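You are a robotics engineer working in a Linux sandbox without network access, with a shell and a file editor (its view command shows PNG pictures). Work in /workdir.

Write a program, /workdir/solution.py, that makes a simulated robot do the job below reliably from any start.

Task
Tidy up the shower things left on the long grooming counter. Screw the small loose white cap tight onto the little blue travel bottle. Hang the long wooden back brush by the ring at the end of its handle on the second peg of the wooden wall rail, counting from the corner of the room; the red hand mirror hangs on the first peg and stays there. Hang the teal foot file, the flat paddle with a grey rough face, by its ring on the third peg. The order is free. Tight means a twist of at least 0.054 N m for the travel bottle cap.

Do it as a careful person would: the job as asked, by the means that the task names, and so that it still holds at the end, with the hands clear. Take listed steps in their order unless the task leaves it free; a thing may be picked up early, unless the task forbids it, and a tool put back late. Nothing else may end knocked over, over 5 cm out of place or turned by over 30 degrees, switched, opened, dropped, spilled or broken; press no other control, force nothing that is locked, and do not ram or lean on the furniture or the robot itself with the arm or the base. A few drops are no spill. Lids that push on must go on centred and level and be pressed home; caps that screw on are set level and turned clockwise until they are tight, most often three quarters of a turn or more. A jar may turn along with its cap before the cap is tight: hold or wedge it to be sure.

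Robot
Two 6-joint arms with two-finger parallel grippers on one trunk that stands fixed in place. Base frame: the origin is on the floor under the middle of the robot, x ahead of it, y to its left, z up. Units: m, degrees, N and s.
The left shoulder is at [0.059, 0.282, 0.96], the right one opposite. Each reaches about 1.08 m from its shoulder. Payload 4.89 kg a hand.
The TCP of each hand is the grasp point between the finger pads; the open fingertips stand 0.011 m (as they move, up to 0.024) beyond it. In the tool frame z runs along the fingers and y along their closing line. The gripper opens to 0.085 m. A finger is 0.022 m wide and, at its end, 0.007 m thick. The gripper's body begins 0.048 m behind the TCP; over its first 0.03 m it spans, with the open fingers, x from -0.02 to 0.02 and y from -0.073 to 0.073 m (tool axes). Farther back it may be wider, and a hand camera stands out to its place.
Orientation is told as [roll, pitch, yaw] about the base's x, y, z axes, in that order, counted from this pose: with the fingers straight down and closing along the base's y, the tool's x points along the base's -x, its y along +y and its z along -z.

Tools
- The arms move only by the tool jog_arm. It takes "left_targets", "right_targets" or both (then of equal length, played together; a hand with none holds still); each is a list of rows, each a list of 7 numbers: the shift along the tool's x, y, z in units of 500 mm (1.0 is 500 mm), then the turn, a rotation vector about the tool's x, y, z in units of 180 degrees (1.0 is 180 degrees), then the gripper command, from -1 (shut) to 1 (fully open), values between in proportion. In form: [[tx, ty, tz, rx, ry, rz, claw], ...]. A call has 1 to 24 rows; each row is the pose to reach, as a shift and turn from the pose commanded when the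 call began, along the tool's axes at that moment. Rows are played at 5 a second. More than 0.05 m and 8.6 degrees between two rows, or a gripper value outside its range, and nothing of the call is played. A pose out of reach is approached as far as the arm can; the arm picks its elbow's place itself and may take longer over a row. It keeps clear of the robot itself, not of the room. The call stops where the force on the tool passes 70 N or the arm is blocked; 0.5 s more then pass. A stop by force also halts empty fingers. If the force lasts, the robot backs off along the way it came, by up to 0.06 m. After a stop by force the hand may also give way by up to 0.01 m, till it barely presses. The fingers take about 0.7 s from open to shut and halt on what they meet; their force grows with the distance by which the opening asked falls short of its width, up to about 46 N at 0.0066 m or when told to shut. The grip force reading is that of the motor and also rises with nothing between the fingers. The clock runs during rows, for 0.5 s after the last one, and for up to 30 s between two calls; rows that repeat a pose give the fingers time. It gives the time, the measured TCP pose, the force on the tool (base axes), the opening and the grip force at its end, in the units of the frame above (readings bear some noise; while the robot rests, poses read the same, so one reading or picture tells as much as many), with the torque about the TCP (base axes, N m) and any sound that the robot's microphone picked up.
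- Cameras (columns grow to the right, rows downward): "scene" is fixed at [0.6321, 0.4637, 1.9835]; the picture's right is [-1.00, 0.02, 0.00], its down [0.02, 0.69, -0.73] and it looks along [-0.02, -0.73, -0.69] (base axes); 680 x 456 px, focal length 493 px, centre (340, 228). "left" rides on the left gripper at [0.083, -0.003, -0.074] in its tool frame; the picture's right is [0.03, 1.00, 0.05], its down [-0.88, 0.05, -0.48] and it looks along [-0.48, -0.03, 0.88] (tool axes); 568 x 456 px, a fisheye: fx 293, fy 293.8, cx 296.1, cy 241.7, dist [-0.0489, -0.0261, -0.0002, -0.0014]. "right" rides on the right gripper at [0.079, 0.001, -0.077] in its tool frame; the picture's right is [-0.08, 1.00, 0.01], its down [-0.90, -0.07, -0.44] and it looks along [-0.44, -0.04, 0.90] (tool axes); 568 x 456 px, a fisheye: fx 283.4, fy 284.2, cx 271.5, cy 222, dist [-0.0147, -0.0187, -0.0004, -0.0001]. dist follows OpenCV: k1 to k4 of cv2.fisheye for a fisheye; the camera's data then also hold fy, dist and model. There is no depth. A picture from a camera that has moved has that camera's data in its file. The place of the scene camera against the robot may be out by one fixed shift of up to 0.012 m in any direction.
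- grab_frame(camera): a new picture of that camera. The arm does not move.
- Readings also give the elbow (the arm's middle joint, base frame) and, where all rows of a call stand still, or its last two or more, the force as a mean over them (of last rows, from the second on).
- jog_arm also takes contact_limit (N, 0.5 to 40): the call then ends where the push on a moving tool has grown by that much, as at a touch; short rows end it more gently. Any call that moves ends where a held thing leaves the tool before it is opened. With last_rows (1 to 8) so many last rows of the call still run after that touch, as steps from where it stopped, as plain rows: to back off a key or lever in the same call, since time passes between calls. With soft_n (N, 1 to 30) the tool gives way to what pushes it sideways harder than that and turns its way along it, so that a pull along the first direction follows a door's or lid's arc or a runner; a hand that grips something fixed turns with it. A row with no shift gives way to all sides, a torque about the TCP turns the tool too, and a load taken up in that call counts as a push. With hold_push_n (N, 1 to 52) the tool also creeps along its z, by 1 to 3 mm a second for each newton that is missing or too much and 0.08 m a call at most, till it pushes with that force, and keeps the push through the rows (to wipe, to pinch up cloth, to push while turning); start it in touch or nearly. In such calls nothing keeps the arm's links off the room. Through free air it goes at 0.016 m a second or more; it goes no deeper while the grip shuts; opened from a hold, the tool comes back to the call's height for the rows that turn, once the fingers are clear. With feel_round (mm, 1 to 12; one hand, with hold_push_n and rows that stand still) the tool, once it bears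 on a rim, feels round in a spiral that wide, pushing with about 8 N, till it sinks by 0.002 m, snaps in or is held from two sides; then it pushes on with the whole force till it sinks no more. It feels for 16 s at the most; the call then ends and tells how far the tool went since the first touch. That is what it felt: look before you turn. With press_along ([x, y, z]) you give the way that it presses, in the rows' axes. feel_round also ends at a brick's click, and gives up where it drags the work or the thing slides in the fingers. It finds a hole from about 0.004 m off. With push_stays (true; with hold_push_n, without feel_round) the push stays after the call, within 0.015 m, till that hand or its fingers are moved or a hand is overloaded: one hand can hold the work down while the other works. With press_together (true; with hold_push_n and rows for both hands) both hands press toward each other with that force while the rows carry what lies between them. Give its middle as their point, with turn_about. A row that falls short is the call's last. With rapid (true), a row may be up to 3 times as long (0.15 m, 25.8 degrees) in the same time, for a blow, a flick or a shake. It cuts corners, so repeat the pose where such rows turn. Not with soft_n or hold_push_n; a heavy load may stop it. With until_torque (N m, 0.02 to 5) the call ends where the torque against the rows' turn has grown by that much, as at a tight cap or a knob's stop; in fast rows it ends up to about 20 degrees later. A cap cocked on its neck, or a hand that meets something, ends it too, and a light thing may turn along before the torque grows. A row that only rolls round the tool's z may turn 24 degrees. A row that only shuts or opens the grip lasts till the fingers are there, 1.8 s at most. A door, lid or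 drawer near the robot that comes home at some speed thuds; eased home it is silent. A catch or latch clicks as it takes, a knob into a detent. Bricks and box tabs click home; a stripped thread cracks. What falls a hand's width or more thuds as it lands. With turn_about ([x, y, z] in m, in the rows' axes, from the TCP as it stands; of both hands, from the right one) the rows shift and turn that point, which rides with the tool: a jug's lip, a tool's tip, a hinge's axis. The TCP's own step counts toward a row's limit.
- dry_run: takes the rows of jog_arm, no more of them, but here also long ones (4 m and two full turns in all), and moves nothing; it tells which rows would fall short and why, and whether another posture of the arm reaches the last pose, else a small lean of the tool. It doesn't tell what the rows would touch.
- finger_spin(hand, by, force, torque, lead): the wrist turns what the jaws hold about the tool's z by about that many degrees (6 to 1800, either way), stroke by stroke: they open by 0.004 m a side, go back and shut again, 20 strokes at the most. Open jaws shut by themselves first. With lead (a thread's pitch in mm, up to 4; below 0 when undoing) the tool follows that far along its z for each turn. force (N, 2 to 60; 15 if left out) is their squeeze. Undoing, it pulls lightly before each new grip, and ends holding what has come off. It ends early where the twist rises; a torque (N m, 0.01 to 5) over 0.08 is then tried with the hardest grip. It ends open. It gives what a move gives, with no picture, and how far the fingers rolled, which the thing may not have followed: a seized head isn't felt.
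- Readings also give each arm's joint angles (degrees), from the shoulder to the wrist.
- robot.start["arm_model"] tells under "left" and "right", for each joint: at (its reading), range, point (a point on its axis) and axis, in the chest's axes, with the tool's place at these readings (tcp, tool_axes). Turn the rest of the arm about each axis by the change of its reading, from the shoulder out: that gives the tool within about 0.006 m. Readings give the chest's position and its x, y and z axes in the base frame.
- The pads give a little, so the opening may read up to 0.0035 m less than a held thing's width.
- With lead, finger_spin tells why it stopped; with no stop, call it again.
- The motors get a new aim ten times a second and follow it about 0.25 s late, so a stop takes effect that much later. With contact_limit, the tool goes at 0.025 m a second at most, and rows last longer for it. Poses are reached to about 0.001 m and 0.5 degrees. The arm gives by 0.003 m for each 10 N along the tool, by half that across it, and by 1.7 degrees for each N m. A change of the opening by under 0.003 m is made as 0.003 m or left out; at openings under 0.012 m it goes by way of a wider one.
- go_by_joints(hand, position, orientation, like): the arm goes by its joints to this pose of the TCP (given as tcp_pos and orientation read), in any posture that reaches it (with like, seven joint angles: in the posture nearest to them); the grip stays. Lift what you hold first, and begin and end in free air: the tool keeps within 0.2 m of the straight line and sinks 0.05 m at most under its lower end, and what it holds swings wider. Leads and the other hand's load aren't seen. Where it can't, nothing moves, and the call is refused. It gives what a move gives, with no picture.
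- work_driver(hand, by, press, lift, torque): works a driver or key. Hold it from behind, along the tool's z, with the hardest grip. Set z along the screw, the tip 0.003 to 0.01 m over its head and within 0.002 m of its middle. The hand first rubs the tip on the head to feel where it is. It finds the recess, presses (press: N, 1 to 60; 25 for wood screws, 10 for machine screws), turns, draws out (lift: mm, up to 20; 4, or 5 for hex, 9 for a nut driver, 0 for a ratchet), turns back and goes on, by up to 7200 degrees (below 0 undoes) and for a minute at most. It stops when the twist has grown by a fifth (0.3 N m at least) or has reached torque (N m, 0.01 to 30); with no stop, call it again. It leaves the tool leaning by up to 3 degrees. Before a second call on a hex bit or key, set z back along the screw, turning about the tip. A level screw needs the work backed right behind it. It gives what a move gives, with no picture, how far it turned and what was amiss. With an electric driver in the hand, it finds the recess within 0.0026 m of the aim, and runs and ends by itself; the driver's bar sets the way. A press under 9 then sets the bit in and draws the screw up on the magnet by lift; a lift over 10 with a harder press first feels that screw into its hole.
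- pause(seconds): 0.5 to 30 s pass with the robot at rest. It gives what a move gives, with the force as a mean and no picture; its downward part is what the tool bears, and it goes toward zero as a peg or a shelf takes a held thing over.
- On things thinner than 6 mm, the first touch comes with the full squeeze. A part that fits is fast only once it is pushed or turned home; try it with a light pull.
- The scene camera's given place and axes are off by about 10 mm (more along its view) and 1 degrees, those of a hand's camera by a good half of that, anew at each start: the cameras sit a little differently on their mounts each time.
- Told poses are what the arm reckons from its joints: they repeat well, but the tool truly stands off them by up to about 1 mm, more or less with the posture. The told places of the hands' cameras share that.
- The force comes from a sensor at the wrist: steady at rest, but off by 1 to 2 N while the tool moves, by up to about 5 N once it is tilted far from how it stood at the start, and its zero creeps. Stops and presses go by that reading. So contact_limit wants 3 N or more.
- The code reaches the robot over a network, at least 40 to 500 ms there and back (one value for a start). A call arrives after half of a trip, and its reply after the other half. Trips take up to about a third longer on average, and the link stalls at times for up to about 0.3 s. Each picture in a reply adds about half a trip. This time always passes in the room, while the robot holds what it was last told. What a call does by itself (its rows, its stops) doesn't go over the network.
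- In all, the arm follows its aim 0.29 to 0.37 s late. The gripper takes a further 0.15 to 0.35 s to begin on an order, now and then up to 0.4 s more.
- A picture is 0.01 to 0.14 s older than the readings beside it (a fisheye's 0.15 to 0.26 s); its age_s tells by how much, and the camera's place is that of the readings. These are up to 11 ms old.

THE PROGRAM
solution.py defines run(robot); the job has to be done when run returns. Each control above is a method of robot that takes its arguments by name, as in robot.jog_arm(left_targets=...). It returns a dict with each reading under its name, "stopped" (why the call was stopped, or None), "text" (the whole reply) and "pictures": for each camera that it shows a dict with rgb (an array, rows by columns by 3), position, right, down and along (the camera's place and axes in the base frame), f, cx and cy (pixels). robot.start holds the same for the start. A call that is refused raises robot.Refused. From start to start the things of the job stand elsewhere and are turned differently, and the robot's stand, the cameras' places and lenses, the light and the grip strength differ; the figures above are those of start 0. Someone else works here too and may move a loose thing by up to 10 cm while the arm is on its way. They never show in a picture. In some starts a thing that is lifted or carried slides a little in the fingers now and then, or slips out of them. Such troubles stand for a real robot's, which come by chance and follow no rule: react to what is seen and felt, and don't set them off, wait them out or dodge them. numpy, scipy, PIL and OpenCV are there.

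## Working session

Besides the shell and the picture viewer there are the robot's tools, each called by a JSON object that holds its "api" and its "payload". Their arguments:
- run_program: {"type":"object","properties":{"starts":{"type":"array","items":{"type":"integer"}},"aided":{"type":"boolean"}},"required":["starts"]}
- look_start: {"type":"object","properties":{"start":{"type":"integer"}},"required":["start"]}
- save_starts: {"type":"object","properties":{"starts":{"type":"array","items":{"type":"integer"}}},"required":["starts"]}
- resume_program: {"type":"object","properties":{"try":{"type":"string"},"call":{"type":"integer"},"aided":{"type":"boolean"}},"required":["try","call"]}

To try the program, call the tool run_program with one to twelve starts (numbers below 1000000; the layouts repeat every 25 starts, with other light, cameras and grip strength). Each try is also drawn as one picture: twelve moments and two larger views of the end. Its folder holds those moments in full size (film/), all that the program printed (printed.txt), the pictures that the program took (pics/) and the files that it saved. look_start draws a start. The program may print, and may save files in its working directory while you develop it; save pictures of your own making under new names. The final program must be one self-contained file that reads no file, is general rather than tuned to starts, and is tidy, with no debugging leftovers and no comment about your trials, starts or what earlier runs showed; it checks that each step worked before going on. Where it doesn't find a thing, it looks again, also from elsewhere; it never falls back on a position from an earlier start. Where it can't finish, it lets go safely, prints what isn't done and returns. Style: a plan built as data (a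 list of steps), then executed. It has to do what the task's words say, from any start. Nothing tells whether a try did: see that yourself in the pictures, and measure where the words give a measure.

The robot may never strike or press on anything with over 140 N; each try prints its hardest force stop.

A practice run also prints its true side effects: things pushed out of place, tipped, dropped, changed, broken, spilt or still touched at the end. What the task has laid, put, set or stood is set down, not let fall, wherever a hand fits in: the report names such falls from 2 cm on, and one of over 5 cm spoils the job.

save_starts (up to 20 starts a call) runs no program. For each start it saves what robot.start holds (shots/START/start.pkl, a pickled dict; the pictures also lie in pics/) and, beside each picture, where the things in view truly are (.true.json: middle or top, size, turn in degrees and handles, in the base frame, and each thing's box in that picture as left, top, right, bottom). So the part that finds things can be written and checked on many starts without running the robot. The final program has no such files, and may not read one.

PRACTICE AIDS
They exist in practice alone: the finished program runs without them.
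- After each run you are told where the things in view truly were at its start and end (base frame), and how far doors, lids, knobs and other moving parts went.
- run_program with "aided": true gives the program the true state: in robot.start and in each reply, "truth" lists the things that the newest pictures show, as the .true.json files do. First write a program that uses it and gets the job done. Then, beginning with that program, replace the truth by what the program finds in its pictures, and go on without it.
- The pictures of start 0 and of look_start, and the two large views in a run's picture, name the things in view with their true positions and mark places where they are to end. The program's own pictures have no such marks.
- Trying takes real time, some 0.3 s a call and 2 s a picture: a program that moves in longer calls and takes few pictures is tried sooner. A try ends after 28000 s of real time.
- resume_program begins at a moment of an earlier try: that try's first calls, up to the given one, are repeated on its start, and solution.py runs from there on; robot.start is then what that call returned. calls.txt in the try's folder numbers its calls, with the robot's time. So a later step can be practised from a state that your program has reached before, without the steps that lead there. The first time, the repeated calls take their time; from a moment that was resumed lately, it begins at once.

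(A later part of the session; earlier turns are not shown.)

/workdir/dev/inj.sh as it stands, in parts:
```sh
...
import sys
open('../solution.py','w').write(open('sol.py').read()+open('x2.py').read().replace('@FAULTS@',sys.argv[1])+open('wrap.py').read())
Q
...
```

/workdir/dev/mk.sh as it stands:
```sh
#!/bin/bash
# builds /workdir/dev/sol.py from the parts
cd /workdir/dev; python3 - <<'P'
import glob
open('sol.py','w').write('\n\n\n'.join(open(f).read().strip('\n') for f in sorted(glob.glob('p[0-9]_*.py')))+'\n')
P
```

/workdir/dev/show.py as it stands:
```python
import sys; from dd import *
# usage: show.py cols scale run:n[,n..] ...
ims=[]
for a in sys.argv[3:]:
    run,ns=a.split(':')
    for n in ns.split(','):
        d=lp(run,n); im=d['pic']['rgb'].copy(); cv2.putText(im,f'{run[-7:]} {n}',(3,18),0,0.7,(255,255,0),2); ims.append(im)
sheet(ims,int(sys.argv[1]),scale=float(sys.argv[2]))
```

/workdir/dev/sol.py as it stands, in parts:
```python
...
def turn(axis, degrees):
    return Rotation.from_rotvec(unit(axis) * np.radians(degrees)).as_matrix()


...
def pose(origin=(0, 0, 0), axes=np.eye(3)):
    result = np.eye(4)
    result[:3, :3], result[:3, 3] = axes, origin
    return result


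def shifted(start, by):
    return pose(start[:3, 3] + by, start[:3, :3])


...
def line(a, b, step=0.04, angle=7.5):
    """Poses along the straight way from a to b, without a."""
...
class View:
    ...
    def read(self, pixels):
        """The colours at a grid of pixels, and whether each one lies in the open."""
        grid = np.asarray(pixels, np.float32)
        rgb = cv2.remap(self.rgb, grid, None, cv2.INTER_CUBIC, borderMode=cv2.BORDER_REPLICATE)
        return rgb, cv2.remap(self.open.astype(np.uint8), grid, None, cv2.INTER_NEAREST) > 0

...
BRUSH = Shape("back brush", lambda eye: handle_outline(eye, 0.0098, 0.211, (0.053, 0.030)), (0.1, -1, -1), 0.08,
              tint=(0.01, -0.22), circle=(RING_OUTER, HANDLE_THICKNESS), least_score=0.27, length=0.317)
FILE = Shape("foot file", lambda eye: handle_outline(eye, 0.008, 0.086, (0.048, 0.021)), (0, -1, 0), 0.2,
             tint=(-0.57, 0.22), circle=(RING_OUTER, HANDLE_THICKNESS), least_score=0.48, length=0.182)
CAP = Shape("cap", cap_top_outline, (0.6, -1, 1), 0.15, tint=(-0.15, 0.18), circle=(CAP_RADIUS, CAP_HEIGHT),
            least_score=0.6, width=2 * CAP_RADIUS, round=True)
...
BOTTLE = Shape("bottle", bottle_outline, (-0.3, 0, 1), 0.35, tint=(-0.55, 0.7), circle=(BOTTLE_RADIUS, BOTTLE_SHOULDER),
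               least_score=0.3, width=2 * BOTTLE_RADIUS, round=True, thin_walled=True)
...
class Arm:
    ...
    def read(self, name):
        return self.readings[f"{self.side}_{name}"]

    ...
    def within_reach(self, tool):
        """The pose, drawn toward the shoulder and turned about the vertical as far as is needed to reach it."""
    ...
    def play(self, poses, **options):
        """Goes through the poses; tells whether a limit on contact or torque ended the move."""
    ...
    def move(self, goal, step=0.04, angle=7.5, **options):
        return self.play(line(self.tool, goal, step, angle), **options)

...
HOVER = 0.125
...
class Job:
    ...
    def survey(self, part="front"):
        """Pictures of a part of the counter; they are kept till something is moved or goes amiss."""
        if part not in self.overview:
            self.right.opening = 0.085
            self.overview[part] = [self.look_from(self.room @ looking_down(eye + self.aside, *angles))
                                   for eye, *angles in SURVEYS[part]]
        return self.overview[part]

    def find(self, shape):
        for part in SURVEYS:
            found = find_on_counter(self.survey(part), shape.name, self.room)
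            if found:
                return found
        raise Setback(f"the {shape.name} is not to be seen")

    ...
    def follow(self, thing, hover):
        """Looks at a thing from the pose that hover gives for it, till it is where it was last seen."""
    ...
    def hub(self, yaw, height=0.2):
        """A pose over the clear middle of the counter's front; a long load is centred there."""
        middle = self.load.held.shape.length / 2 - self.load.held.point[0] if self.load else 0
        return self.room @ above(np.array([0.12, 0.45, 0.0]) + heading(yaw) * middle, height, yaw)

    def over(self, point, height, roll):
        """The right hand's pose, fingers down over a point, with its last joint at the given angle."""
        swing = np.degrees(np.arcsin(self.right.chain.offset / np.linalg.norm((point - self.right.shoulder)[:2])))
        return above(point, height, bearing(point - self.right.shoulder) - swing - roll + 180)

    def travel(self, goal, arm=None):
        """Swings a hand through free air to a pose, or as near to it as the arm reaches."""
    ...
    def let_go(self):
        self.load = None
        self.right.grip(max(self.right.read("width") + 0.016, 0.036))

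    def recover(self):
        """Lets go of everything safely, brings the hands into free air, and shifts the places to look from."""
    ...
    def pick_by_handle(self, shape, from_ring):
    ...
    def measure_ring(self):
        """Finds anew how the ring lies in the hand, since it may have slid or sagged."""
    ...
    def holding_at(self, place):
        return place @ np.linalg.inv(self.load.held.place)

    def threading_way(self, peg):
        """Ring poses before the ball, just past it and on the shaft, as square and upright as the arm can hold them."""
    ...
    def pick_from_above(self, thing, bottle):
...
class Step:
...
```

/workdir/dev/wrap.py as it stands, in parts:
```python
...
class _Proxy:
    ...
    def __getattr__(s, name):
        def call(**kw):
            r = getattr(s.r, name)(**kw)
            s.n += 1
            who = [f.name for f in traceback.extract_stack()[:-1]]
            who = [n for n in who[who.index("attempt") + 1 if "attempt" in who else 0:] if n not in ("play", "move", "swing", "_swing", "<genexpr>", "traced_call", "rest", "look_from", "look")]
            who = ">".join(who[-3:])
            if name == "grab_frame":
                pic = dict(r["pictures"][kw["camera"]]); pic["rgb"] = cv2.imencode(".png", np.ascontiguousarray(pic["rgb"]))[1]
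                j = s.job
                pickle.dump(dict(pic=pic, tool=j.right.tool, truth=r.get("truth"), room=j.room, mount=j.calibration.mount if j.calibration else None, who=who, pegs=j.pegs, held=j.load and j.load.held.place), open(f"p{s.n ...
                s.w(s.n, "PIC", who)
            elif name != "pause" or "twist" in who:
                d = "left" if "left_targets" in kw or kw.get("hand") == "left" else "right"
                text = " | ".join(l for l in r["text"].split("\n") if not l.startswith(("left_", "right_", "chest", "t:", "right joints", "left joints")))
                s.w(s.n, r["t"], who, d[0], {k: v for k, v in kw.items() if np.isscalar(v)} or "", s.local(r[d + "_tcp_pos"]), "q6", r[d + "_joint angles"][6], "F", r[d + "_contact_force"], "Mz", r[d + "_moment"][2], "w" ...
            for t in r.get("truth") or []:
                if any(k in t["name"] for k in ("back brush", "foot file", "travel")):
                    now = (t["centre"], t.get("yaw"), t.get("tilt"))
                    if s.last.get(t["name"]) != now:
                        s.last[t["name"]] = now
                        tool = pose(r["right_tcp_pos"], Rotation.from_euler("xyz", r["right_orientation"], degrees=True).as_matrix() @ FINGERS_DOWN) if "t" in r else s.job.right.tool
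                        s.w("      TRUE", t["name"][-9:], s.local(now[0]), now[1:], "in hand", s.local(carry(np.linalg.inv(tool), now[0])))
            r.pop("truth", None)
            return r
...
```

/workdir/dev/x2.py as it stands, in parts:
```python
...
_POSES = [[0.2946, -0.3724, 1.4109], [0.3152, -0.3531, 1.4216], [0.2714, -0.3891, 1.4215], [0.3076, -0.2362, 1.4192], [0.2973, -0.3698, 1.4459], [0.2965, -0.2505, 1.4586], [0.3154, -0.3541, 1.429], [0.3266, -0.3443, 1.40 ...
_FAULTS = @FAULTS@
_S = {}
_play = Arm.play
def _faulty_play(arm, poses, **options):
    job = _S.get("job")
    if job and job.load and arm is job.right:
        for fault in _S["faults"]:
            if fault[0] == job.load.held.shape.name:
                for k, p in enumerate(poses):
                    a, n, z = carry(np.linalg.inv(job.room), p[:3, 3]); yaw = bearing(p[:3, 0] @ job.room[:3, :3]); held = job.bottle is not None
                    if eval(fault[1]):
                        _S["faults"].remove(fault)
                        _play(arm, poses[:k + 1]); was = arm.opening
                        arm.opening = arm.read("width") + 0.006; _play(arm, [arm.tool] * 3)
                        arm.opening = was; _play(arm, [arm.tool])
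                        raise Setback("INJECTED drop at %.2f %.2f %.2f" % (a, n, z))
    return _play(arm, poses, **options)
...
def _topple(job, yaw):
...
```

```bash
cd /workdir/dev && cat > x3.py <<'P'


SURVEYS = {"front": SURVEYS["front"], "back": [((0.10, 0.40, 0.26), -40, 45, 0), ((0.10, 0.20, 0.30), -75, 20, 0), ((0.22, 0.19, 0.24), -45, 25, 0), ((0.33, 0.22, 0.30), -75, 20, 0), ((0.28, 0.42, 0.30), -60, 40, 0), ((0.2, 0.62, 0.30), 0, 30, 0)]}


def _shots(job, label):
    job.overview, job.aside = {}, np.zeros(3)
    print("SHOTS", label, job.robot.n)
    for part in SURVEYS:
        job.survey(part)


def _drop(job, shape, from_ring, number):
    rng = np.random.default_rng(int(job.robot.start["pictures"]["right"]["rgb"].sum()) + number)
    _S.update(job=job, faults=[(shape.name, "z>0.22 and n<%.3f" % rng.uniform(0.15, 0.36))])
    job.pick_by_handle(shape, from_ring)
    job.travel(job.hub(180, 0.16)); job.travel(job.hub(-90)); job.measure_ring()
    peg = job.pegs[number]; before = job.holding_at(job.threading_way(peg)[0])
    try:
        job.travel(shifted(before, peg[:3, :3] @ (-0.05, 0.08, 0))); job.right.move(before, 0.02)
    except Setback:
        pass
    job.let_go(); job.recover()


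def _drop_small(job):
    rng = np.random.default_rng(int(job.robot.start["pictures"]["right"]["rgb"].sum()))
    bottle = job.find(BOTTLE)
    cap = job.follow(job.find(CAP), lambda seen: job.over(seen.point, HOVER, 60))
    job.pick_from_above(cap, bottle)
    way = line(job.right.tool, job.right.within_reach(shifted(job.right.tool, (bottle.point - cap.point) * rng.uniform(0.4, 0.9))), 0.025)
    job.right.play(way); job.right.move(job.right.tool @ pose(axes=turn(X, 8))); job.let_go(); job.overview = {}
    _topple(job, rng.choice([0, 60, 90, 270, 300]))


PLAN = PLAN[1:6] + [Step("s0", _shots, ("before",)), Step("b", _drop, (BRUSH, 0.08, 2)), Step("s1", _shots, ("brush",)), Step("f", _drop, (FILE, 0.06, 3)), Step("s2", _shots, ("file",)), Step("c", _drop_small, tries=2), Step("s3", _shots, ("small",))]
P
./mk.sh; python3 - <<'Q'
x2=open('x2.py').read().replace('@FAULTS@','{}').replace('_play(arm, poses[:k + 1]); was = arm.opening\n                        arm.opening = arm.read("width") + 0.006; _play(arm, [arm.tool] * 3)','j = max(k - 2, 1); _play(arm, poses[:j]); was = arm.opening\n                        arm.opening = arm.read("width") + 0.008; _play(arm, (poses[j:] + poses[-1:] * 4)[:4])')
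open('../solution.py','w').write(open('sol.py').read()+x2+open('x3.py').read()+open('wrap.py').read().replace('"traced_call",','"traced_call", "_faulty_play",'))
Q
sed -i 's/"traced_call",/"traced_call", "_faulty_play",/' wrap.py; cd ..; python3 -c "import solution; print([s.name for s in solution.PLAN])"
```

```text
['park the left arm', 'find the counter', 'calibrate the camera', "feel the counter's height", 'find the pegs', 's0', 'b', 's1', 'f', 's2', 'c', 's3']
```

{"api": "run_program", "payload": {"starts": [26,27,28,29,31,32,33,34,35,38], "aided": true}}

```text
start 26: the program ran to its end; ended at 526 s after 308 calls; force stops 0; side effects: travel shampoo/cap tipped; picture: runs/023_start26/film.png
truly, at the start (base frame, m): travel shampoo bottle middle [0.618, -0.284, 0.908], turned 146.0 degrees; back brush middle [0.807, -0.26, 0.88], turned -90.0 degrees; second peg top [0.934, -0.544, 1.352], turned 179.0 degrees; pumice foot file middle [0.708, -0.304, 0.872], turned -78.0 degrees; third peg top [0.824, -0.542, 1.352], turned 179.0 degrees
truly, at the end (base frame, m): travel shampoo bottle middle [0.659, -0.285, 0.908], turned 152.0 degrees; back brush middle [0.813, -0.316, 0.88], turned -83.0 degrees; second peg top [0.934, -0.544, 1.352], turned 179.0 degrees; pumice foot file middle [0.867, -0.425, 0.879], turned 93.0 degrees; third peg top [0.824, -0.542, 1.352], turned 179.0 degrees; sponge middle [0.915, -0.049, 0.883]; bangle middle [0.914, 0.166, 0.873], turned -1.0 degrees; toothbrush middle [0.972, 0.025, 0.876], turned -93.0 degrees; comb middle [0.996, 0.066, 0.87], turned -90.0 degrees; rinse cup middle [1.02, 0.209, 0.911], turned -91.0 degrees; gel nail tip stand middle [0.971, -0.188, 0.883], turned -35.0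 degrees; gel nail tip stand middle [1.027, -0.127, 0.883], turned -47.0 degrees; measuring jug middle [0.942, 0.328, 0.935], turned 69.0 degrees; travel bottle cap middle [0.735, -0.293, 0.875], turned 20.0 degrees; electric toothbrush power button middle [1.162, 0.049, 0.985], slid to -0.0 (shut 0.0, open 0.003); electric toothbrush power button middle [1.163, 0.103, 0.985], slid to -0.0 (shut 0.0, open 0.003)
truly, parts that move: curling iron clamp turns from 0 (shut) to 22 (open) degrees: -0 at the start, -0 to -0 on the way, -0 at the end; right counter top drawer slides from 0 (shut) to 504 (open) mm: 81.1 at the start, 81.1 to 81.1 on the way, 81.1 at the end; curling iron switch slides from 0 (shut) to 12 (open) mm: 0 at the start, 0 to 0 on the way, 0 at the end; nail lamp start button slides from 0 (shut) to 3 (open) mm: -0 at the start, -0 to -0 on the way, -0 at the end; battery tester test button slides from 0 (shut) to 3 (open) mm: -0 at the start, -0 to -0 on the way, -0 at the end; electric toothbrush power button slides from 0 (shut) to 3 (open) mm: -0 at the start, -0 to -0 on the way, -0 at the end
SHOTS before 36
b: the back brush is not where it was
b: the fingers missed the back brush
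b: stopped in row 1 (right hand): the held thing left the tool; the commanded pose is now the measured one
b: the fingers missed the back brush
SHOTS brush 159
SHOTS file 212
SHOTS small 278
Not done: b

start 27: the program ran to its end; ended at 746 s after 373 calls; force stops 0; side effects: travel shampoo tipped; travel shampoo/cap tipped; travel shampoo was pushed out of place; back brush was dropped, not set down; travel shampoo/cap was dropped, not set down; picture: runs/023_start27/film.png
truly, at the start (base frame, m): travel shampoo bottle middle [0.409, -0.428, 0.908], turned 112.0 degrees; back brush middle [0.399, -0.705, 0.88], turned -143.0 degrees; second peg top [0.321, -0.991, 1.351], turned 140.0 degrees; pumice foot file middle [0.321, -0.645, 0.872], turned -143.0 degrees; third peg top [0.236, -0.921, 1.351], turned 140.0 degrees
truly, at the end (base frame, m): travel shampoo bottle middle [0.422, -0.398, 0.882], turned 157.0 degrees; back brush middle [0.409, -0.659, 0.88], turned 52.0 degrees; second peg top [0.321, -0.991, 1.351], turned 140.0 degrees; pumice foot file middle [0.32, -0.644, 0.872], turned -144.0 degrees; third peg top [0.236, -0.921, 1.351], turned 140.0 degrees; travel bottle cap middle [0.622, -0.437, 0.877], turned 162.0 degrees; sponge middle [0.615, -0.592, 0.883]; bangle middle [0.748, -0.423, 0.872], turned -40.0 degrees; comb middle [0.734, -0.535, 0.87], turned -127.0 degrees; toothbrush middle [0.705, -0.57, 0.875], turned -132.0 degrees; rinse cup middle [0.858, -0.456, 0.91], turned -130.0 degrees; measuring jug middle [0.871, -0.315, 0.935], turned 30.0 degrees; gel nail tip stand middle [0.614, -0.741, 0.883], turned -40.0 degrees; gel nail tip stand middle [0.591, -0.769, 0.883], turned -40.0 degrees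; electric toothbrush power button middle [0.87, -0.67, 0.984], slid to -0.0 (shut 0.0, open 0.003); electric toothbrush power button middle [0.904, -0.628, 0.984], slid to -0.0 (shut 0.0, open 0.003)
truly, parts that move: curling iron clamp turns from 0 (shut) to 22 (open) degrees: -0 at the start, -0 to -0 on the way, -0 at the end; curling iron switch slides from 0 (shut) to 12 (open) mm: 0 at the start, 0 to 0 on the way, 0 at the end; right counter top drawer slides from 0 (shut) to 504 (open) mm: 0 at the start, 0 to 0 on the way, 0 at the end; nail lamp start button slides from 0 (shut) to 3 (open) mm: -0 at the start, -0 to -0 on the way, -0 at the end; battery tester test button slides from 0 (shut) to 3 (open) mm: -0 at the start, -0 to -0 on the way, -0 at the end; electric toothbrush power button slides from 0 (shut) to 3 (open) mm: -0 at the start, -0 to -0 on the way, -0 at the end; sensor soap dispenser lid turns from 0 (shut) to 100 (open) degrees: -0 at the start, -0 to -0 on the way, -0 at the end
SHOTS before 36
b: stopped in row 7 (right hand): the held thing left the tool; the commanded pose is now the measured one
SHOTS brush 117
f: the ring of the foot file is not to be seen in the hand
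f: the ring of the foot file is not to be seen in the hand
f: the ring of the foot file is not to be seen in the hand
f: the ring of the foot file is not to be seen in the hand
SHOTS file 279
SHOTS small 343
Not done: f

start 28: the program ran to its end; ended at 532 s after 293 calls; force stops 0; side effects: travel shampoo/cap tipped; travel shampoo/cap was dropped, not set down; back brush was dropped, not set down; foot file was dropped, not set down; picture: runs/023_start28/film.png
truly, at the start (base frame, m): travel shampoo bottle middle [0.91, -0.099, 0.906], turned 174.0 degrees; back brush middle [0.83, -0.227, 0.878], turned -92.0 degrees; second peg top [0.978, -0.481, 1.349], turned -176.0 degrees; pumice foot file middle [0.719, -0.247, 0.87], turned -96.0 degrees; third peg top [0.868, -0.488, 1.349], turned -176.0 degrees
truly, at the end (base frame, m): travel shampoo bottle middle [0.91, -0.099, 0.906], turned 174.0 degrees; back brush middle [0.997, -0.347, 0.91], turned 142.0 degrees; second peg top [0.978, -0.481, 1.349], turned -176.0 degrees; pumice foot file middle [0.876, -0.411, 0.87], turned 103.0 degrees; third peg top [0.868, -0.488, 1.349], turned -176.0 degrees; travel bottle cap middle [0.853, 0.084, 0.872], turned -105.0 degrees; sponge middle [0.917, 0.011, 0.881]; bangle middle [0.899, 0.226, 0.87], turned 4.0 degrees; comb middle [0.965, 0.136, 0.868], turned -84.0 degrees; toothbrush middle [0.978, 0.097, 0.873], turned -94.0 degrees; gel nail tip stand middle [0.964, -0.117, 0.881], turned 21.0 degrees; rinse cup middle [1.0, 0.277, 0.908], turned -86.0 degrees; gel nail tip stand middle [1.024, -0.101, 0.881], turned -42.0 degrees; measuring jug middle [0.913, 0.389, 0.933], turned 74.0 degrees; electric toothbrush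 power button middle [1.156, 0.13, 0.982], slid to -0.0 (shut 0.0, open 0.003); electric toothbrush power button middle [1.152, 0.184, 0.982], slid to -0.0 (shut 0.0, open 0.003)
truly, parts that move: curling iron clamp turns from 0 (shut) to 22 (open) degrees: -0 at the start, -0 to -0 on the way, -0 at the end; right counter top drawer slides from 0 (shut) to 504 (open) mm: 45 at the start, 45 to 45 on the way, 45 at the end; curling iron switch slides from 0 (shut) to 12 (open) mm: 0 at the start, 0 to 0 on the way, 0 at the end; battery tester test button slides from 0 (shut) to 3 (open) mm: -0 at the start, -0 to -0 on the way, -0 at the end; nail lamp start button slides from 0 (shut) to 3 (open) mm: -0 at the start, -0 to -0 on the way, -0 at the end; electric toothbrush power button slides from 0 (shut) to 3 (open) mm: -0 at the start, -0 to -0 on the way, -0 at the end
SHOTS before 36
SHOTS brush 89
f: stopped in row 5 (right hand): the held thing left the tool; the commanded pose is now the measured one
f: stopped in row 11 (right hand): the held thing left the tool; the commanded pose is now the measured one
SHOTS file 197
SHOTS small 263
All done.

start 29: the program ran to its end; ended at 449 s after 281 calls; force stops 0; side effects: travel shampoo tipped; travel shampoo/cap tipped; travel shampoo was pushed out of place; back brush was dropped, not set down; foot file was dropped, not set down; travel shampoo/cap was dropped, not set down; picture: runs/023_start29/film.png
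truly, at the start (base frame, m): travel shampoo bottle middle [0.842, -0.257, 0.898], turned -164.0 degrees; back brush middle [0.758, -0.287, 0.87], turned -82.0 degrees; second peg top [0.896, -0.566, 1.341], turned 180.0 degrees; pumice foot file middle [0.653, -0.32, 0.862], turned -87.0 degrees; third peg top [0.786, -0.566, 1.341], turned 180.0 degrees
truly, at the end (base frame, m): travel shampoo bottle middle [0.881, -0.274, 0.872], turned -111.0 degrees; back brush middle [0.835, -0.395, 0.9], turned 149.0 degrees; second peg top [0.896, -0.566, 1.341], turned 180.0 degrees; pumice foot file middle [0.779, -0.499, 0.862], turned 122.0 degrees; third peg top [0.786, -0.566, 1.341], turned 180.0 degrees; sponge middle [0.868, -0.071, 0.873]; bangle middle [0.863, 0.144, 0.862], turned 0.0 degrees; comb middle [0.923, 0.049, 0.86], turned -87.0 degrees; toothbrush middle [0.924, 0.004, 0.865], turned -92.0 degrees; rinse cup middle [0.969, 0.189, 0.9], turned -90.0 degrees; travel bottle cap middle [0.934, -0.164, 0.867], turned 124.0 degrees; measuring jug middle [0.889, 0.307, 0.925], turned 70.0 degrees; gel nail tip stand middle [0.963, -0.186, 0.873], turned 0.0 degrees; gel nail tip stand middle [0.963, -0.222, 0.873], turned 0.0 degrees; electric toothbrush power button middle [1.114, 0.032, 0.974], slid to -0.0 (shut 0.0, open 0.003); electric toothbrush power button middle [1.114, 0.086, 0.974], slid to -0.0 (shut 0.0, open 0.003)
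truly, parts that move: curling iron clamp turns from 0 (shut) to 22 (open) degrees: -0 at the start, -0 to -0 on the way, -0 at the end; curling iron switch slides from 0 (shut) to 12 (open) mm: 0 at the start, 0 to 1.9 on the way, 1.8 at the end; right counter top drawer slides from 0 (shut) to 504 (open) mm: 0 at the start, 0 to 0 on the way, 0 at the end; nail lamp start button slides from 0 (shut) to 3 (open) mm: -0 at the start, -0 to -0 on the way, -0 at the end; battery tester test button slides from 0 (shut) to 3 (open) mm: -0 at the start, -0 to -0 on the way, -0 at the end; electric toothbrush power button slides from 0 (shut) to 3 (open) mm: -0 at the start, -0 to -0 on the way, -0 at the end; sensor soap dispenser lid turns from 0 (shut) to 100 (open) degrees: -0 at the start, -0 to -0 on the way, -0 at the end
SHOTS before 36
SHOTS brush 89
SHOTS file 140
c: the bottle is not to be seen
c: the bottle is not to be seen
SHOTS small 250
Not done: c

start 31: the program ran to its end; ended at 443 s after 243 calls; force stops 0; side effects: travel shampoo tipped; travel shampoo/cap tipped; travel shampoo was pushed out of place; foot file was dropped, not set down; back brush was dropped, not set down; picture: runs/023_start31/film.png
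truly, at the start (base frame, m): travel shampoo bottle middle [0.602, -0.308, 0.892], turned 85.0 degrees; back brush middle [0.764, -0.351, 0.864], turned -98.0 degrees; second peg top [0.858, -0.627, 1.335], turned 174.0 degrees; pumice foot file middle [0.667, -0.369, 0.856], turned -84.0 degrees; third peg top [0.749, -0.616, 1.335], turned 174.0 degrees
truly, at the end (base frame, m): travel shampoo bottle middle [0.587, -0.272, 0.866], turned 23.0 degrees; back brush middle [0.796, -0.55, 0.89], turned 168.0 degrees; second peg top [0.858, -0.627, 1.335], turned 174.0 degrees; pumice foot file middle [0.721, -0.631, 0.871], turned -180.0 degrees; third peg top [0.749, -0.616, 1.335], turned 174.0 degrees; travel bottle cap middle [0.762, -0.182, 0.858], turned -23.0 degrees; sponge middle [0.879, -0.131, 0.866]; bangle middle [0.895, 0.083, 0.856], turned -6.0 degrees; comb middle [0.945, -0.018, 0.854], turned -93.0 degrees; toothbrush middle [0.941, -0.062, 0.859], turned -98.0 degrees; rinse cup middle [1.004, 0.117, 0.894], turned -96.0 degrees; gel nail tip stand middle [0.962, -0.255, 0.867], turned -6.0 degrees; measuring jug middle [0.936, 0.242, 0.919], turned 64.0 degrees; gel nail tip stand middle [0.958, -0.291, 0.867], turned -6.0 degrees; electric toothbrush power button middle [1.133, -0.053, 0.968], slid to -0.0 (shut 0.0, open 0.003); electric toothbrush power button middle [1.138, 0.0, 0.968], slid to -0.0 (shut 0.0, open 0.003)
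truly, parts that move: curling iron clamp turns from 0 (shut) to 22 (open) degrees: -0 at the start, -0 to -0 on the way, -0 at the end; nail lamp start button slides from 0 (shut) to 3 (open) mm: -0 at the start, -0 to -0 on the way, -0 at the end; curling iron switch slides from 0 (shut) to 12 (open) mm: 0 at the start, 0 to 0.3 on the way, 0.2 at the end; right counter top drawer slides from 0 (shut) to 504 (open) mm: 0 at the start, 0 to 0 on the way, 0 at the end; battery tester test button slides from 0 (shut) to 3 (open) mm: -0 at the start, -0 to -0 on the way, -0 at the end; electric toothbrush power button slides from 0 (shut) to 3 (open) mm: -0 at the start, -0 to -0 on the way, -0 at the end
SHOTS before 36
SHOTS brush 91
SHOTS file 147
SHOTS small 213
All done.

start 32: the program ran to its end; ended at 403 s after 240 calls; force stops 0; side effects: travel shampoo tipped; travel shampoo/cap tipped; travel shampoo was pushed out of place; travel shampoo/cap was dropped, not set down; back brush was dropped, not set down; foot file was dropped, not set down; picture: runs/023_start32/film.png
truly, at the start (base frame, m): travel shampoo bottle middle [0.755, -0.017, 0.893], turned -165.0 degrees; back brush middle [0.747, -0.328, 0.865], turned -90.0 degrees; second peg top [0.879, -0.611, 1.337], turned 179.0 degrees; pumice foot file middle [0.608, -0.346, 0.857], turned 88.0 degrees; third peg top [0.769, -0.609, 1.337], turned 179.0 degrees
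truly, at the end (base frame, m): travel shampoo bottle middle [0.79, -0.012, 0.868], turned 93.0 degrees; back brush middle [0.772, -0.323, 0.865], turned 106.0 degrees; second peg top [0.879, -0.611, 1.337], turned 179.0 degrees; pumice foot file middle [0.659, -0.558, 0.857], turned 65.0 degrees; third peg top [0.769, -0.609, 1.337], turned 179.0 degrees; travel bottle cap middle [0.665, -0.094, 0.863], turned -146.0 degrees; sponge middle [0.862, -0.116, 0.868]; bangle middle [0.862, 0.099, 0.858], turned -1.0 degrees; comb middle [0.919, 0.003, 0.855], turned -88.0 degrees; toothbrush middle [0.919, -0.042, 0.861], turned -93.0 degrees; rinse cup middle [0.968, 0.142, 0.895], turned -91.0 degrees; gel nail tip stand middle [0.954, -0.233, 0.868], turned -1.0 degrees; measuring jug middle [0.89, 0.261, 0.92], turned 69.0 degrees; gel nail tip stand middle [0.953, -0.269, 0.868], turned -1.0 degrees; electric toothbrush power button middle [1.11, -0.019, 0.97], slid to -0.0 (shut 0.0, open 0.003); gel nail tip stand middle [0.938, -0.304, 0.868], turned 13.0 degrees
truly, parts that move: curling iron clamp turns from 0 (shut) to 22 (open) degrees: -0 at the start, -0 to -0 on the way, -0 at the end; curling iron switch slides from 0 (shut) to 12 (open) mm: 0 at the start, 0 to 0 on the way, 0 at the end; right counter top drawer slides from 0 (shut) to 504 (open) mm: 0 at the start, 0 to 0 on the way, 0 at the end; nail lamp start button slides from 0 (shut) to 3 (open) mm: -0 at the start, -0 to -0 on the way, -0 at the end; battery tester test button slides from 0 (shut) to 3 (open) mm: -0 at the start, -0 to -0 on the way, -0 at the end; electric toothbrush power button slides from 0 (shut) to 3 (open) mm: -0 at the start, -0 to -0 on the way, -0 at the end
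SHOTS before 36
SHOTS brush 90
SHOTS file 144
SHOTS small 210
All done.

start 33: the program ran to its end; ended at 381 s after 244 calls; force stops 0; side effects: travel shampoo tipped; travel shampoo/cap tipped; travel shampoo was pushed out of place; travel shampoo/cap was dropped, not set down; foot file was dropped, not set down; back brush was dropped, not set down; picture: runs/023_start33/film.png
truly, at the start (base frame, m): travel shampoo bottle middle [0.652, 0.213, 0.902], turned 9.0 degrees; back brush middle [0.847, -0.149, 0.874], turned -94.0 degrees; second peg top [1.01, -0.4, 1.345], turned -173.0 degrees; pumice foot file middle [0.755, -0.162, 0.866], turned -76.0 degrees; third peg top [0.901, -0.413, 1.345], turned -173.0 degrees
truly, at the end (base frame, m): travel shampoo bottle middle [0.665, 0.183, 0.876], turned 24.0 degrees; back brush middle [1.03, -0.34, 0.904], turned 175.0 degrees; second peg top [1.01, -0.4, 1.345], turned -173.0 degrees; pumice foot file middle [0.916, -0.164, 0.866], turned -97.0 degrees; third peg top [0.901, -0.413, 1.345], turned -173.0 degrees; travel bottle cap middle [0.708, 0.166, 0.871], turned 18.0 degrees; sponge middle [0.922, 0.088, 0.876]; bangle middle [0.891, 0.301, 0.866], turned 7.0 degrees; comb middle [0.962, 0.214, 0.864], turned -80.0 degrees; toothbrush middle [0.968, 0.169, 0.869], turned -85.0 degrees; rinse cup middle [0.99, 0.358, 0.904], turned -83.0 degrees; gel nail tip stand middle [1.03, -0.014, 0.877], turned 7.0 degrees; measuring jug middle [0.896, 0.465, 0.929], turned 77.0 degrees; gel nail tip stand middle [1.034, -0.05, 0.877], turned 7.0 degrees; electric toothbrush power button middle [1.153, 0.22, 0.978], slid to -0.0 (shut 0.0, open 0.003); gel nail tip stand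 middle [1.038, -0.086, 0.877], turned 7.0 degrees
truly, parts that move: curling iron clamp turns from 0 (shut) to 22 (open) degrees: -0 at the start, -0 to -0 on the way, -0 at the end; curling iron switch slides from 0 (shut) to 12 (open) mm: 0 at the start, 0 to 1.6 on the way, 1.6 at the end; right counter top drawer slides from 0 (shut) to 504 (open) mm: 73.9 at the start, 73.9 to 73.9 on the way, 73.9 at the end; nail lamp start button slides from 0 (shut) to 3 (open) mm: -0 at the start, -0 to -0 on the way, -0 at the end; battery tester test button slides from 0 (shut) to 3 (open) mm: -0 at the start, -0 to -0 on the way, -0 at the end; electric toothbrush power button slides from 0 (shut) to 3 (open) mm: -0 at the start, -0 to -0 on the way, -0 at the end
SHOTS before 36
SHOTS brush 92
SHOTS file 148
SHOTS small 214
All done.

start 34: the program ran to its end; ended at 445 s after 240 calls; force stops 0; side effects: travel shampoo tipped; travel shampoo/cap tipped; travel shampoo was pushed out of place; foot file was dropped, not set down; back brush was dropped, not set down; travel shampoo/cap was dropped, not set down; picture: runs/023_start34/film.png
truly, at the start (base frame, m): travel shampoo bottle middle [0.569, -0.34, 0.902], turned 36.0 degrees; back brush middle [0.753, -0.274, 0.874], turned -89.0 degrees; second peg top [0.87, -0.564, 1.346], turned 179.0 degrees; pumice foot file middle [0.639, -0.348, 0.866], turned -89.0 degrees; third peg top [0.76, -0.562, 1.346], turned 179.0 degrees
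truly, at the end (base frame, m): travel shampoo bottle middle [0.583, -0.297, 0.877], turned -37.0 degrees; back brush middle [0.87, -0.544, 0.894], turned -169.0 degrees; second peg top [0.87, -0.564, 1.346], turned 179.0 degrees; pumice foot file middle [0.787, -0.435, 0.866], turned 89.0 degrees; third peg top [0.76, -0.562, 1.346], turned 179.0 degrees; sponge middle [0.849, -0.068, 0.877]; bangle middle [0.848, 0.147, 0.867], turned -1.0 degrees; comb middle [0.906, 0.051, 0.864], turned -88.0 degrees; toothbrush middle [0.906, 0.006, 0.87], turned -93.0 degrees; rinse cup middle [0.954, 0.19, 0.904], turned -91.0 degrees; gel nail tip stand middle [0.942, -0.185, 0.877], turned -1.0 degrees; measuring jug middle [0.876, 0.309, 0.929], turned 69.0 degrees; gel nail tip stand middle [0.942, -0.221, 0.877], turned -1.0 degrees; travel bottle cap middle [0.628, -0.314, 0.871], turned -82.0 degrees; electric toothbrush power button middle [1.097, 0.03, 0.979], slid to -0.0 (shut 0.0, open 0.003); electric toothbrush power button middle [1.097, 0.084, 0.979], slid to -0.0 (shut 0.0, open 0.003)
truly, parts that move: curling iron clamp turns from 0 (shut) to 22 (open) degrees: -0 at the start, -0 to -0 on the way, -0 at the end; nail lamp start button slides from 0 (shut) to 3 (open) mm: -0 at the start, -0 to -0 on the way, -0 at the end; curling iron switch slides from 0 (shut) to 12 (open) mm: 0 at the start, 0 to 0 on the way, 0 at the end; right counter top drawer slides from 0 (shut) to 504 (open) mm: 0 at the start, 0 to 0 on the way, 0 at the end; battery tester test button slides from 0 (shut) to 3 (open) mm: -0 at the start, -0 to -0 on the way, -0 at the end; electric toothbrush power button slides from 0 (shut) to 3 (open) mm: -0 at the start, -0 to -0 on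 the way, -0 at the end
SHOTS before 36
SHOTS brush 91
SHOTS file 145
SHOTS small 210
All done.

start 35: the program ran to its end; ended at 481 s after 265 calls; force stops 0; side effects: travel shampoo tipped; travel shampoo was pushed out of place; back brush was dropped, not set down; foot file was dropped, not set down; picture: runs/023_start35/film.png
truly, at the start (base frame, m): travel shampoo bottle middle [0.679, -0.207, 0.905], turned 104.0 degrees; back brush middle [0.729, -0.401, 0.877], turned -84.0 degrees; second peg top [0.826, -0.679, 1.348], turned 174.0 degrees; pumice foot file middle [0.606, -0.348, 0.869], turned -111.0 degrees; third peg top [0.716, -0.667, 1.348], turned 174.0 degrees
truly, at the end (base frame, m): travel shampoo bottle middle [0.679, -0.24, 0.879], turned 179.0 degrees; back brush middle [0.822, -0.529, 0.897], turned 164.0 degrees; second peg top [0.826, -0.679, 1.348], turned 174.0 degrees; pumice foot file middle [0.753, -0.396, 0.869], turned 107.0 degrees; third peg top [0.716, -0.667, 1.348], turned 174.0 degrees; travel bottle cap middle [0.617, -0.159, 0.871], turned -132.0 degrees; sponge middle [0.85, -0.183, 0.879]; bangle middle [0.868, 0.031, 0.869], turned -6.0 degrees; comb middle [0.917, -0.07, 0.867], turned -93.0 degrees; toothbrush middle [0.913, -0.115, 0.872], turned -98.0 degrees; rinse cup middle [0.977, 0.064, 0.907], turned -96.0 degrees; gel nail tip stand middle [0.932, -0.308, 0.88], turned -6.0 degrees; measuring jug middle [0.91, 0.189, 0.932], turned 64.0 degrees; gel nail tip stand middle [0.928, -0.344, 0.88], turned -6.0 degrees; electric toothbrush power button middle [1.105, -0.107, 0.981], slid to -0.0 (shut 0.0, open 0.003); electric toothbrush power button middle [1.111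, -0.054, 0.981], slid to -0.0 (shut 0.0, open 0.003)
truly, parts that move: curling iron clamp turns from 0 (shut) to 22 (open) degrees: -0 at the start, -0 to -0 on the way, -0 at the end; battery tester test button slides from 0 (shut) to 3 (open) mm: -0 at the start, -0 to -0 on the way, -0 at the end; curling iron switch slides from 0 (shut) to 12 (open) mm: 0 at the start, 0 to 0 on the way, 0 at the end; nail lamp start button slides from 0 (shut) to 3 (open) mm: -0 at the start, -0 to -0 on the way, -0 at the end; right counter top drawer slides from 0 (shut) to 504 (open) mm: 0 at the start, 0 to 0 on the way, 0 at the end; electric toothbrush power button slides from 0 (shut) to 3 (open) mm: -0 at the start, -0 to -0 on the way, -0 at the end; sensor soap dispenser lid turns from 0 (shut) to 100 (open) degrees: -0 at the start, -0 to -0 on the way, -0 at the end
SHOTS before 36
SHOTS brush 89
f: the fingers missed the foot file
SHOTS file 170
SHOTS small 235
All done.

start 38: the program ran to its end; ended at 657 s after 346 calls; force stops 0; side effects: travel shampoo tipped; travel shampoo was pushed out of place; picture: runs/023_start38/film.png
truly, at the start (base frame, m): travel shampoo bottle middle [0.85, -0.088, 0.897], turned -46.0 degrees; back brush middle [0.879, -0.38, 0.869], turned -95.0 degrees; second peg top [1.014, -0.645, 1.34], turned -177.0 degrees; pumice foot file middle [0.728, -0.415, 0.861], turned -60.0 degrees; third peg top [0.904, -0.649, 1.34], turned -177.0 degrees
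truly, at the end (base frame, m): travel shampoo bottle middle [0.87, -0.054, 0.871], turned -29.0 degrees; back brush middle [0.831, -0.307, 0.869], turned 86.0 degrees; second peg top [1.014, -0.645, 1.34], turned -177.0 degrees; pumice foot file middle [0.731, -0.412, 0.861], turned -59.0 degrees; third peg top [0.904, -0.649, 1.34], turned -177.0 degrees; travel bottle cap middle [0.791, -0.115, 0.863], turned -136.0 degrees; sponge middle [0.964, -0.151, 0.871]; bangle middle [0.949, 0.063, 0.861], turned 3.0 degrees; comb middle [1.013, -0.029, 0.859], turned -84.0 degrees; toothbrush middle [1.016, -0.074, 0.864], turned -89.0 degrees; rinse cup middle [1.052, 0.113, 0.899], turned -87.0 degrees; gel nail tip stand middle [1.064, -0.262, 0.872], turned 3.0 degrees; measuring jug middle [0.967, 0.227, 0.924], turned 73.0 degrees; gel nail tip stand middle [1.065, -0.298, 0.872], turned 3.0 degrees; electric toothbrush power button middle [1.204, -0.038, 0.973], slid to -0.0 (shut 0.0, open 0.003); electric toothbrush power button middle [1.202, 0.016, 0.973], slid to -0.0 (shut 0.0, open 0.003)
truly, parts that move: curling iron clamp turns from 0 (shut) to 22 (open) degrees: -0 at the start, -0 to -0 on the way, -0 at the end; battery tester test button slides from 0 (shut) to 3 (open) mm: -0 at the start, -0 to -0 on the way, -0 at the end; curling iron switch slides from 0 (shut) to 12 (open) mm: 0 at the start, 0 to 0 on the way, 0 at the end; right counter top drawer slides from 0 (shut) to 504 (open) mm: 0 at the start, 0 to 0 on the way, 0 at the end; nail lamp start button slides from 0 (shut) to 3 (open) mm: -0 at the start, -0 to -0 on the way, -0 at the end; electric toothbrush power button slides from 0 (shut) to 3 (open) mm: -0 at the start, -0 to -0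 on the way, -0 at the end; sensor soap dispenser lid turns from 0 (shut) to 100 (open) degrees: -0 at the start, -0 to -0 on the way, -0 at the end
SHOTS before 36
SHOTS brush 89
f: the ring of the foot file is not to be seen in the hand
f: the ring of the foot file is not to be seen in the hand
f: the ring of the foot file is not to be seen in the hand
f: the ring of the foot file is not to be seen in the hand
SHOTS file 251
SHOTS small 316
Not done: f
```

```bash
cd /workdir/runs; for s in 27 38; do grep -A1 'PIC.*measure_ring' 023_start$s/log.txt | grep -v '^--' | paste - - | cut -c1-170; done; for r in 023_start26 023_start35 022_start8; do echo == $r; grep -B9 'fingers missed' $r/log.txt | sed 's/>_faulty_play//' | cut -c1-150 | grep -v PIC; done
```

```text
112 PIC _drop>measure_ring	   = best_fit back brush [323.1, -656.4, 1050.1] yaw -129.3 size 1.017 support 1.00 in hand [80.9, 0.3, 19.2] 0.0s
165 PIC _drop>measure_ring	   = best_fit foot file [365.3, -607.1, 1054.7] yaw -129.0 size 1.000 support 0.46 in hand [62.5, -1.2, 14.4] 3.4s
201 PIC _drop>measure_ring	   = best_fit foot file [366.9, -604.7, 1062.5] yaw -129.6 size 0.999 support 0.41 in hand [59.6, -1.7, 5.8] 3.5s
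237 PIC _drop>measure_ring	   = best_fit foot file [349.7, -624.5, 1062.3] yaw -126.9 size 1.002 support 0.48 in hand [85.8, -0.1, 6.5] 3.7s
273 PIC _drop>measure_ring	   = best_fit foot file [348.4, -624.5, 1066.4] yaw -127.5 size 1.001 support 0.47 in hand [86.7, 0.1, 3.1] 3.8s
84 PIC _drop>measure_ring	   = best_fit back brush [780.1, -402.6, 1037.4] yaw -88.9 size 1.022 support 0.98 in hand [79.4, 1.2, 20.8] 0.0s
137 PIC _drop>measure_ring	   = best_fit foot file [781.0, -359.3, 1033.2] yaw -91.1 size 1.001 support 0.51 in hand [83.0, 0.2, 24.4] 3.5s
173 PIC _drop>measure_ring	   = best_fit foot file [779.9, -336.2, 1054.1] yaw -92.3 size 1.002 support 0.55 in hand [60.8, -0.2, 3.6] 3.5s
209 PIC _drop>measure_ring	   = best_fit foot file [779.1, -359.9, 1059.2] yaw -89.7 size 1.002 support 0.49 in hand [84.0, -0.1, -1.0] 3.0s
245 PIC _drop>measure_ring	   = best_fit foot file [780.2, -336.5, 1058.7] yaw -90.9 size 1.001 support 0.58 in hand [60.2, -0.1, -0.4] 3.5s
== 023_start26
   = find_on_counter None
97 180.2 _drop>pick_by_handle>travel r  [801.8, -242.2, 998.7] q6 94.2 F [-0.5, -0.3, 0.0] Mz 0.0 w 0.0368 0.0 
98 181.4 _drop>pick_by_handle>take r  [800.9, -242.8, 948.5] q6 94.2 F [0.6, 0.6, 0.5] Mz -0.01 w 0.0368 0.1 
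   = fit BRUSH [802.3, -162.8, 876.6] yaw 89.9 size 0.996 support 0.84 in hand [82.2, -1.3, 69.4] 0.0s
101 183.5 _drop>pick_by_handle>take r  [801.0, -241.8, 933.9] q6 94.3 F [0.1, 1.3, 1.0] Mz -0.01 w 0.0368 0.1 
102 186.0 _drop>pick_by_handle>take r {'contact_limit': 5} [801.4, -241.9, 898.7] q6 94.2 F [0.2, 0.7, -0.1] Mz 0.0 w 0.0368 0.0 
103 187.5 pick_by_handle>take>grip r  [801.4, -241.6, 901.1] q6 93.6 F [0.2, 0.3, 4.2] Mz 0.0 w 0.0 38.6 
      TRUE ack brush [806.0, -312.0, 880.0] (-90.0, 0) in hand [-69.9, 3.5, 22.8]
!!!! b: the fingers missed the back brush
--
   = find_on_counter None
151 289.4 _drop>pick_by_handle>travel r  [814.8, -242.0, 998.9] q6 92.2 F [0.6, 0.5, 0.2] Mz -0.01 w 0.0368 0.0 
152 290.7 _drop>pick_by_handle>take r  [815.8, -241.5, 949.7] q6 91.7 F [-0.2, 0.5, 0.8] Mz -0.01 w 0.0368 0.0 
   = fit BRUSH [814.0, -162.6, 876.1] yaw 91.8 size 0.998 support 0.81 in hand [82.2, -4.5, 70.0] 0.0s
155 292.8 _drop>pick_by_handle>take r  [814.6, -241.3, 934.5] q6 92.3 F [-0.8, 0.8, 0.6] Mz -0.01 w 0.0368 0.1 
156 295.3 _drop>pick_by_handle>take r {'contact_limit': 5} [815.7, -241.8, 898.7] q6 91.7 F [0.5, 0.4, 0.1] Mz -0.02 w 0.0368 0.1 
157 297.1 pick_by_handle>take>grip r  [815.6, -241.6, 900.9] q6 91.6 F [-0.1, 0.5, 4.8] Mz -0.02 w 0.0 38.2 
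      TRUE ack brush [828.0, -311.0, 880.0] (-88.0, 0) in hand [-69.1, 7.7, 24.1]
!!!! b: the fingers missed the back brush
== 023_start35
   = find_on_counter None
127 235.5 _drop>pick_by_handle>travel r  [613.5, -327.5, 989.6] q6 107.3 F [0.3, -0.8, -1.7] Mz -0.01 w 0.0366 0.2 
128 237.2 _drop>pick_by_handle>take r  [613.6, -327.5, 939.8] q6 107.5 F [0.2, -0.4, -1.2] Mz 0.01 w 0.0366 0.1 
   = fit FILE [635.7, -271.7, 869.9] yaw 68.6 size 1.007 support 0.77 in hand [59.7, -0.3, 70.2] 0.0s
131 240.1 _drop>pick_by_handle>take r  [613.7, -327.4, 924.9] q6 107.4 F [-0.3, -0.2, -0.7] Mz 0.01 w 0.0366 0.0 
132 242.9 _drop>pick_by_handle>take r {'contact_limit': 5} [613.4, -328.0, 889.6] q6 107.6 F [0.6, -0.2, -1.1] Mz 0.01 w 0.0366 0.0 
      TRUE foot file [679.0, -339.0, 869.0] (-101.0, 0) in hand [14.3, 65.0, 20.6]
133 244.7 pick_by_handle>take>grip r  [613.4, -328.0, 889.6] q6 107.1 F [1.0, -0.2, -0.9] Mz 0.01 w 0.0 65.8 
!!!! f: the fingers missed the foot file
== 022_start8
115 193.3 pick_by_handle>travel r  [749.0, -140.9, 985.9] q6 87.3 F [-0.6, -0.3, 0.1] Mz 0.02 w 0.036 0.1 
116 194.5 pick_by_handle>take r  [749.2, -140.9, 937.8] q6 87.4 F [-0.3, 0.2, 0.3] Mz 0.02 w 0.036 0.0 
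   = fit FILE [734.6, -82.9, 866.7] yaw 104.3 size 0.989 support 0.83 in hand [60.4, -0.1, 70.3] 0.0s
119 196.5 pick_by_handle>take r  [748.9, -141.1, 921.8] q6 87.2 F [-0.6, -0.4, 0.0] Mz 0.02 w 0.036 0.0 
      TRUE foot file [704.0, -134.0, 866.0] (-83.0, 0) in hand [17.6, -41.7, 56.0]
120 199.0 pick_by_handle>take r {'contact_limit': 5} [749.5, -141.5, 886.8] q6 87.4 F [0.1, 0.0, 0.6] Mz 0.02 w 0.036 0.1 
      TRUE foot file [679.0, -119.0, 866.0] (-84.0, 0) in hand [39.3, -62.8, 20.4]
121 200.4 take>grip r  [749.6, -141.5, 886.7] q6 87.4 F [0.3, -0.2, 0.4] Mz 0.02 w 0.0 67.7 
!!!! hang the foot file: the fingers missed the foot file
```

```bash
cd /workdir/runs && grep -E '= find_on_counter BRUSH|!!!!' 023_start26/log.txt | cut -c1-150 | head -14; cd ../dev; python3 show.py 3 0.7 023_start27:165,237 023_start38:137,173 022_start2:178 023_start38:84
```

```text
!!!! SHOTS before 36
   = find_on_counter BRUSH [806.6, -111.9, 876.3] yaw 89.7 size 0.986 support 0.70 in hand [-63.2, 146.0, 177.7] 13.1s
   = find_on_counter BRUSH [806.7, -111.9, 876.3] yaw 90.2 size 0.997 support 0.88 in hand [100.6, 0.3, 127.8] 0.5s
!!!! b: the back brush is not where it was
   = find_on_counter BRUSH [801.8, -162.9, 876.6] yaw 89.3 size 0.980 support 0.74 in hand [-75.7, 13.0, 200.1] 13.4s
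   = find_on_counter BRUSH [802.2, -162.7, 876.6] yaw 89.7 size 0.996 support 0.88 in hand [100.7, 1.0, 127.3] 0.5s
!!!! b: the fingers missed the back brush
   = find_on_counter BRUSH [796.7, -162.8, 876.5] yaw 91.5 size 0.984 support 0.72 in hand [-73.5, -6.7, 218.1] 13.0s
   = find_on_counter BRUSH [797.3, -162.7, 876.5] yaw 91.9 size 1.002 support 0.86 in hand [100.5, 1.3, 126.8] 0.4s
!!!! b: stopped in row 1 (right hand): the held thing left the tool; the commanded pose is now the measured one
   = find_on_counter BRUSH [813.9, -163.1, 876.1] yaw 91.0 size 0.985 support 0.73 in hand [-102.1, -14.2, 222.7] 12.9s
   = find_on_counter BRUSH [814.2, -162.7, 876.1] yaw 92.0 size 0.991 support 0.81 in hand [101.8, 0.4, 128.2] 0.5s
!!!! b: the fingers missed the back brush
!!!! SHOTS brush 159
```

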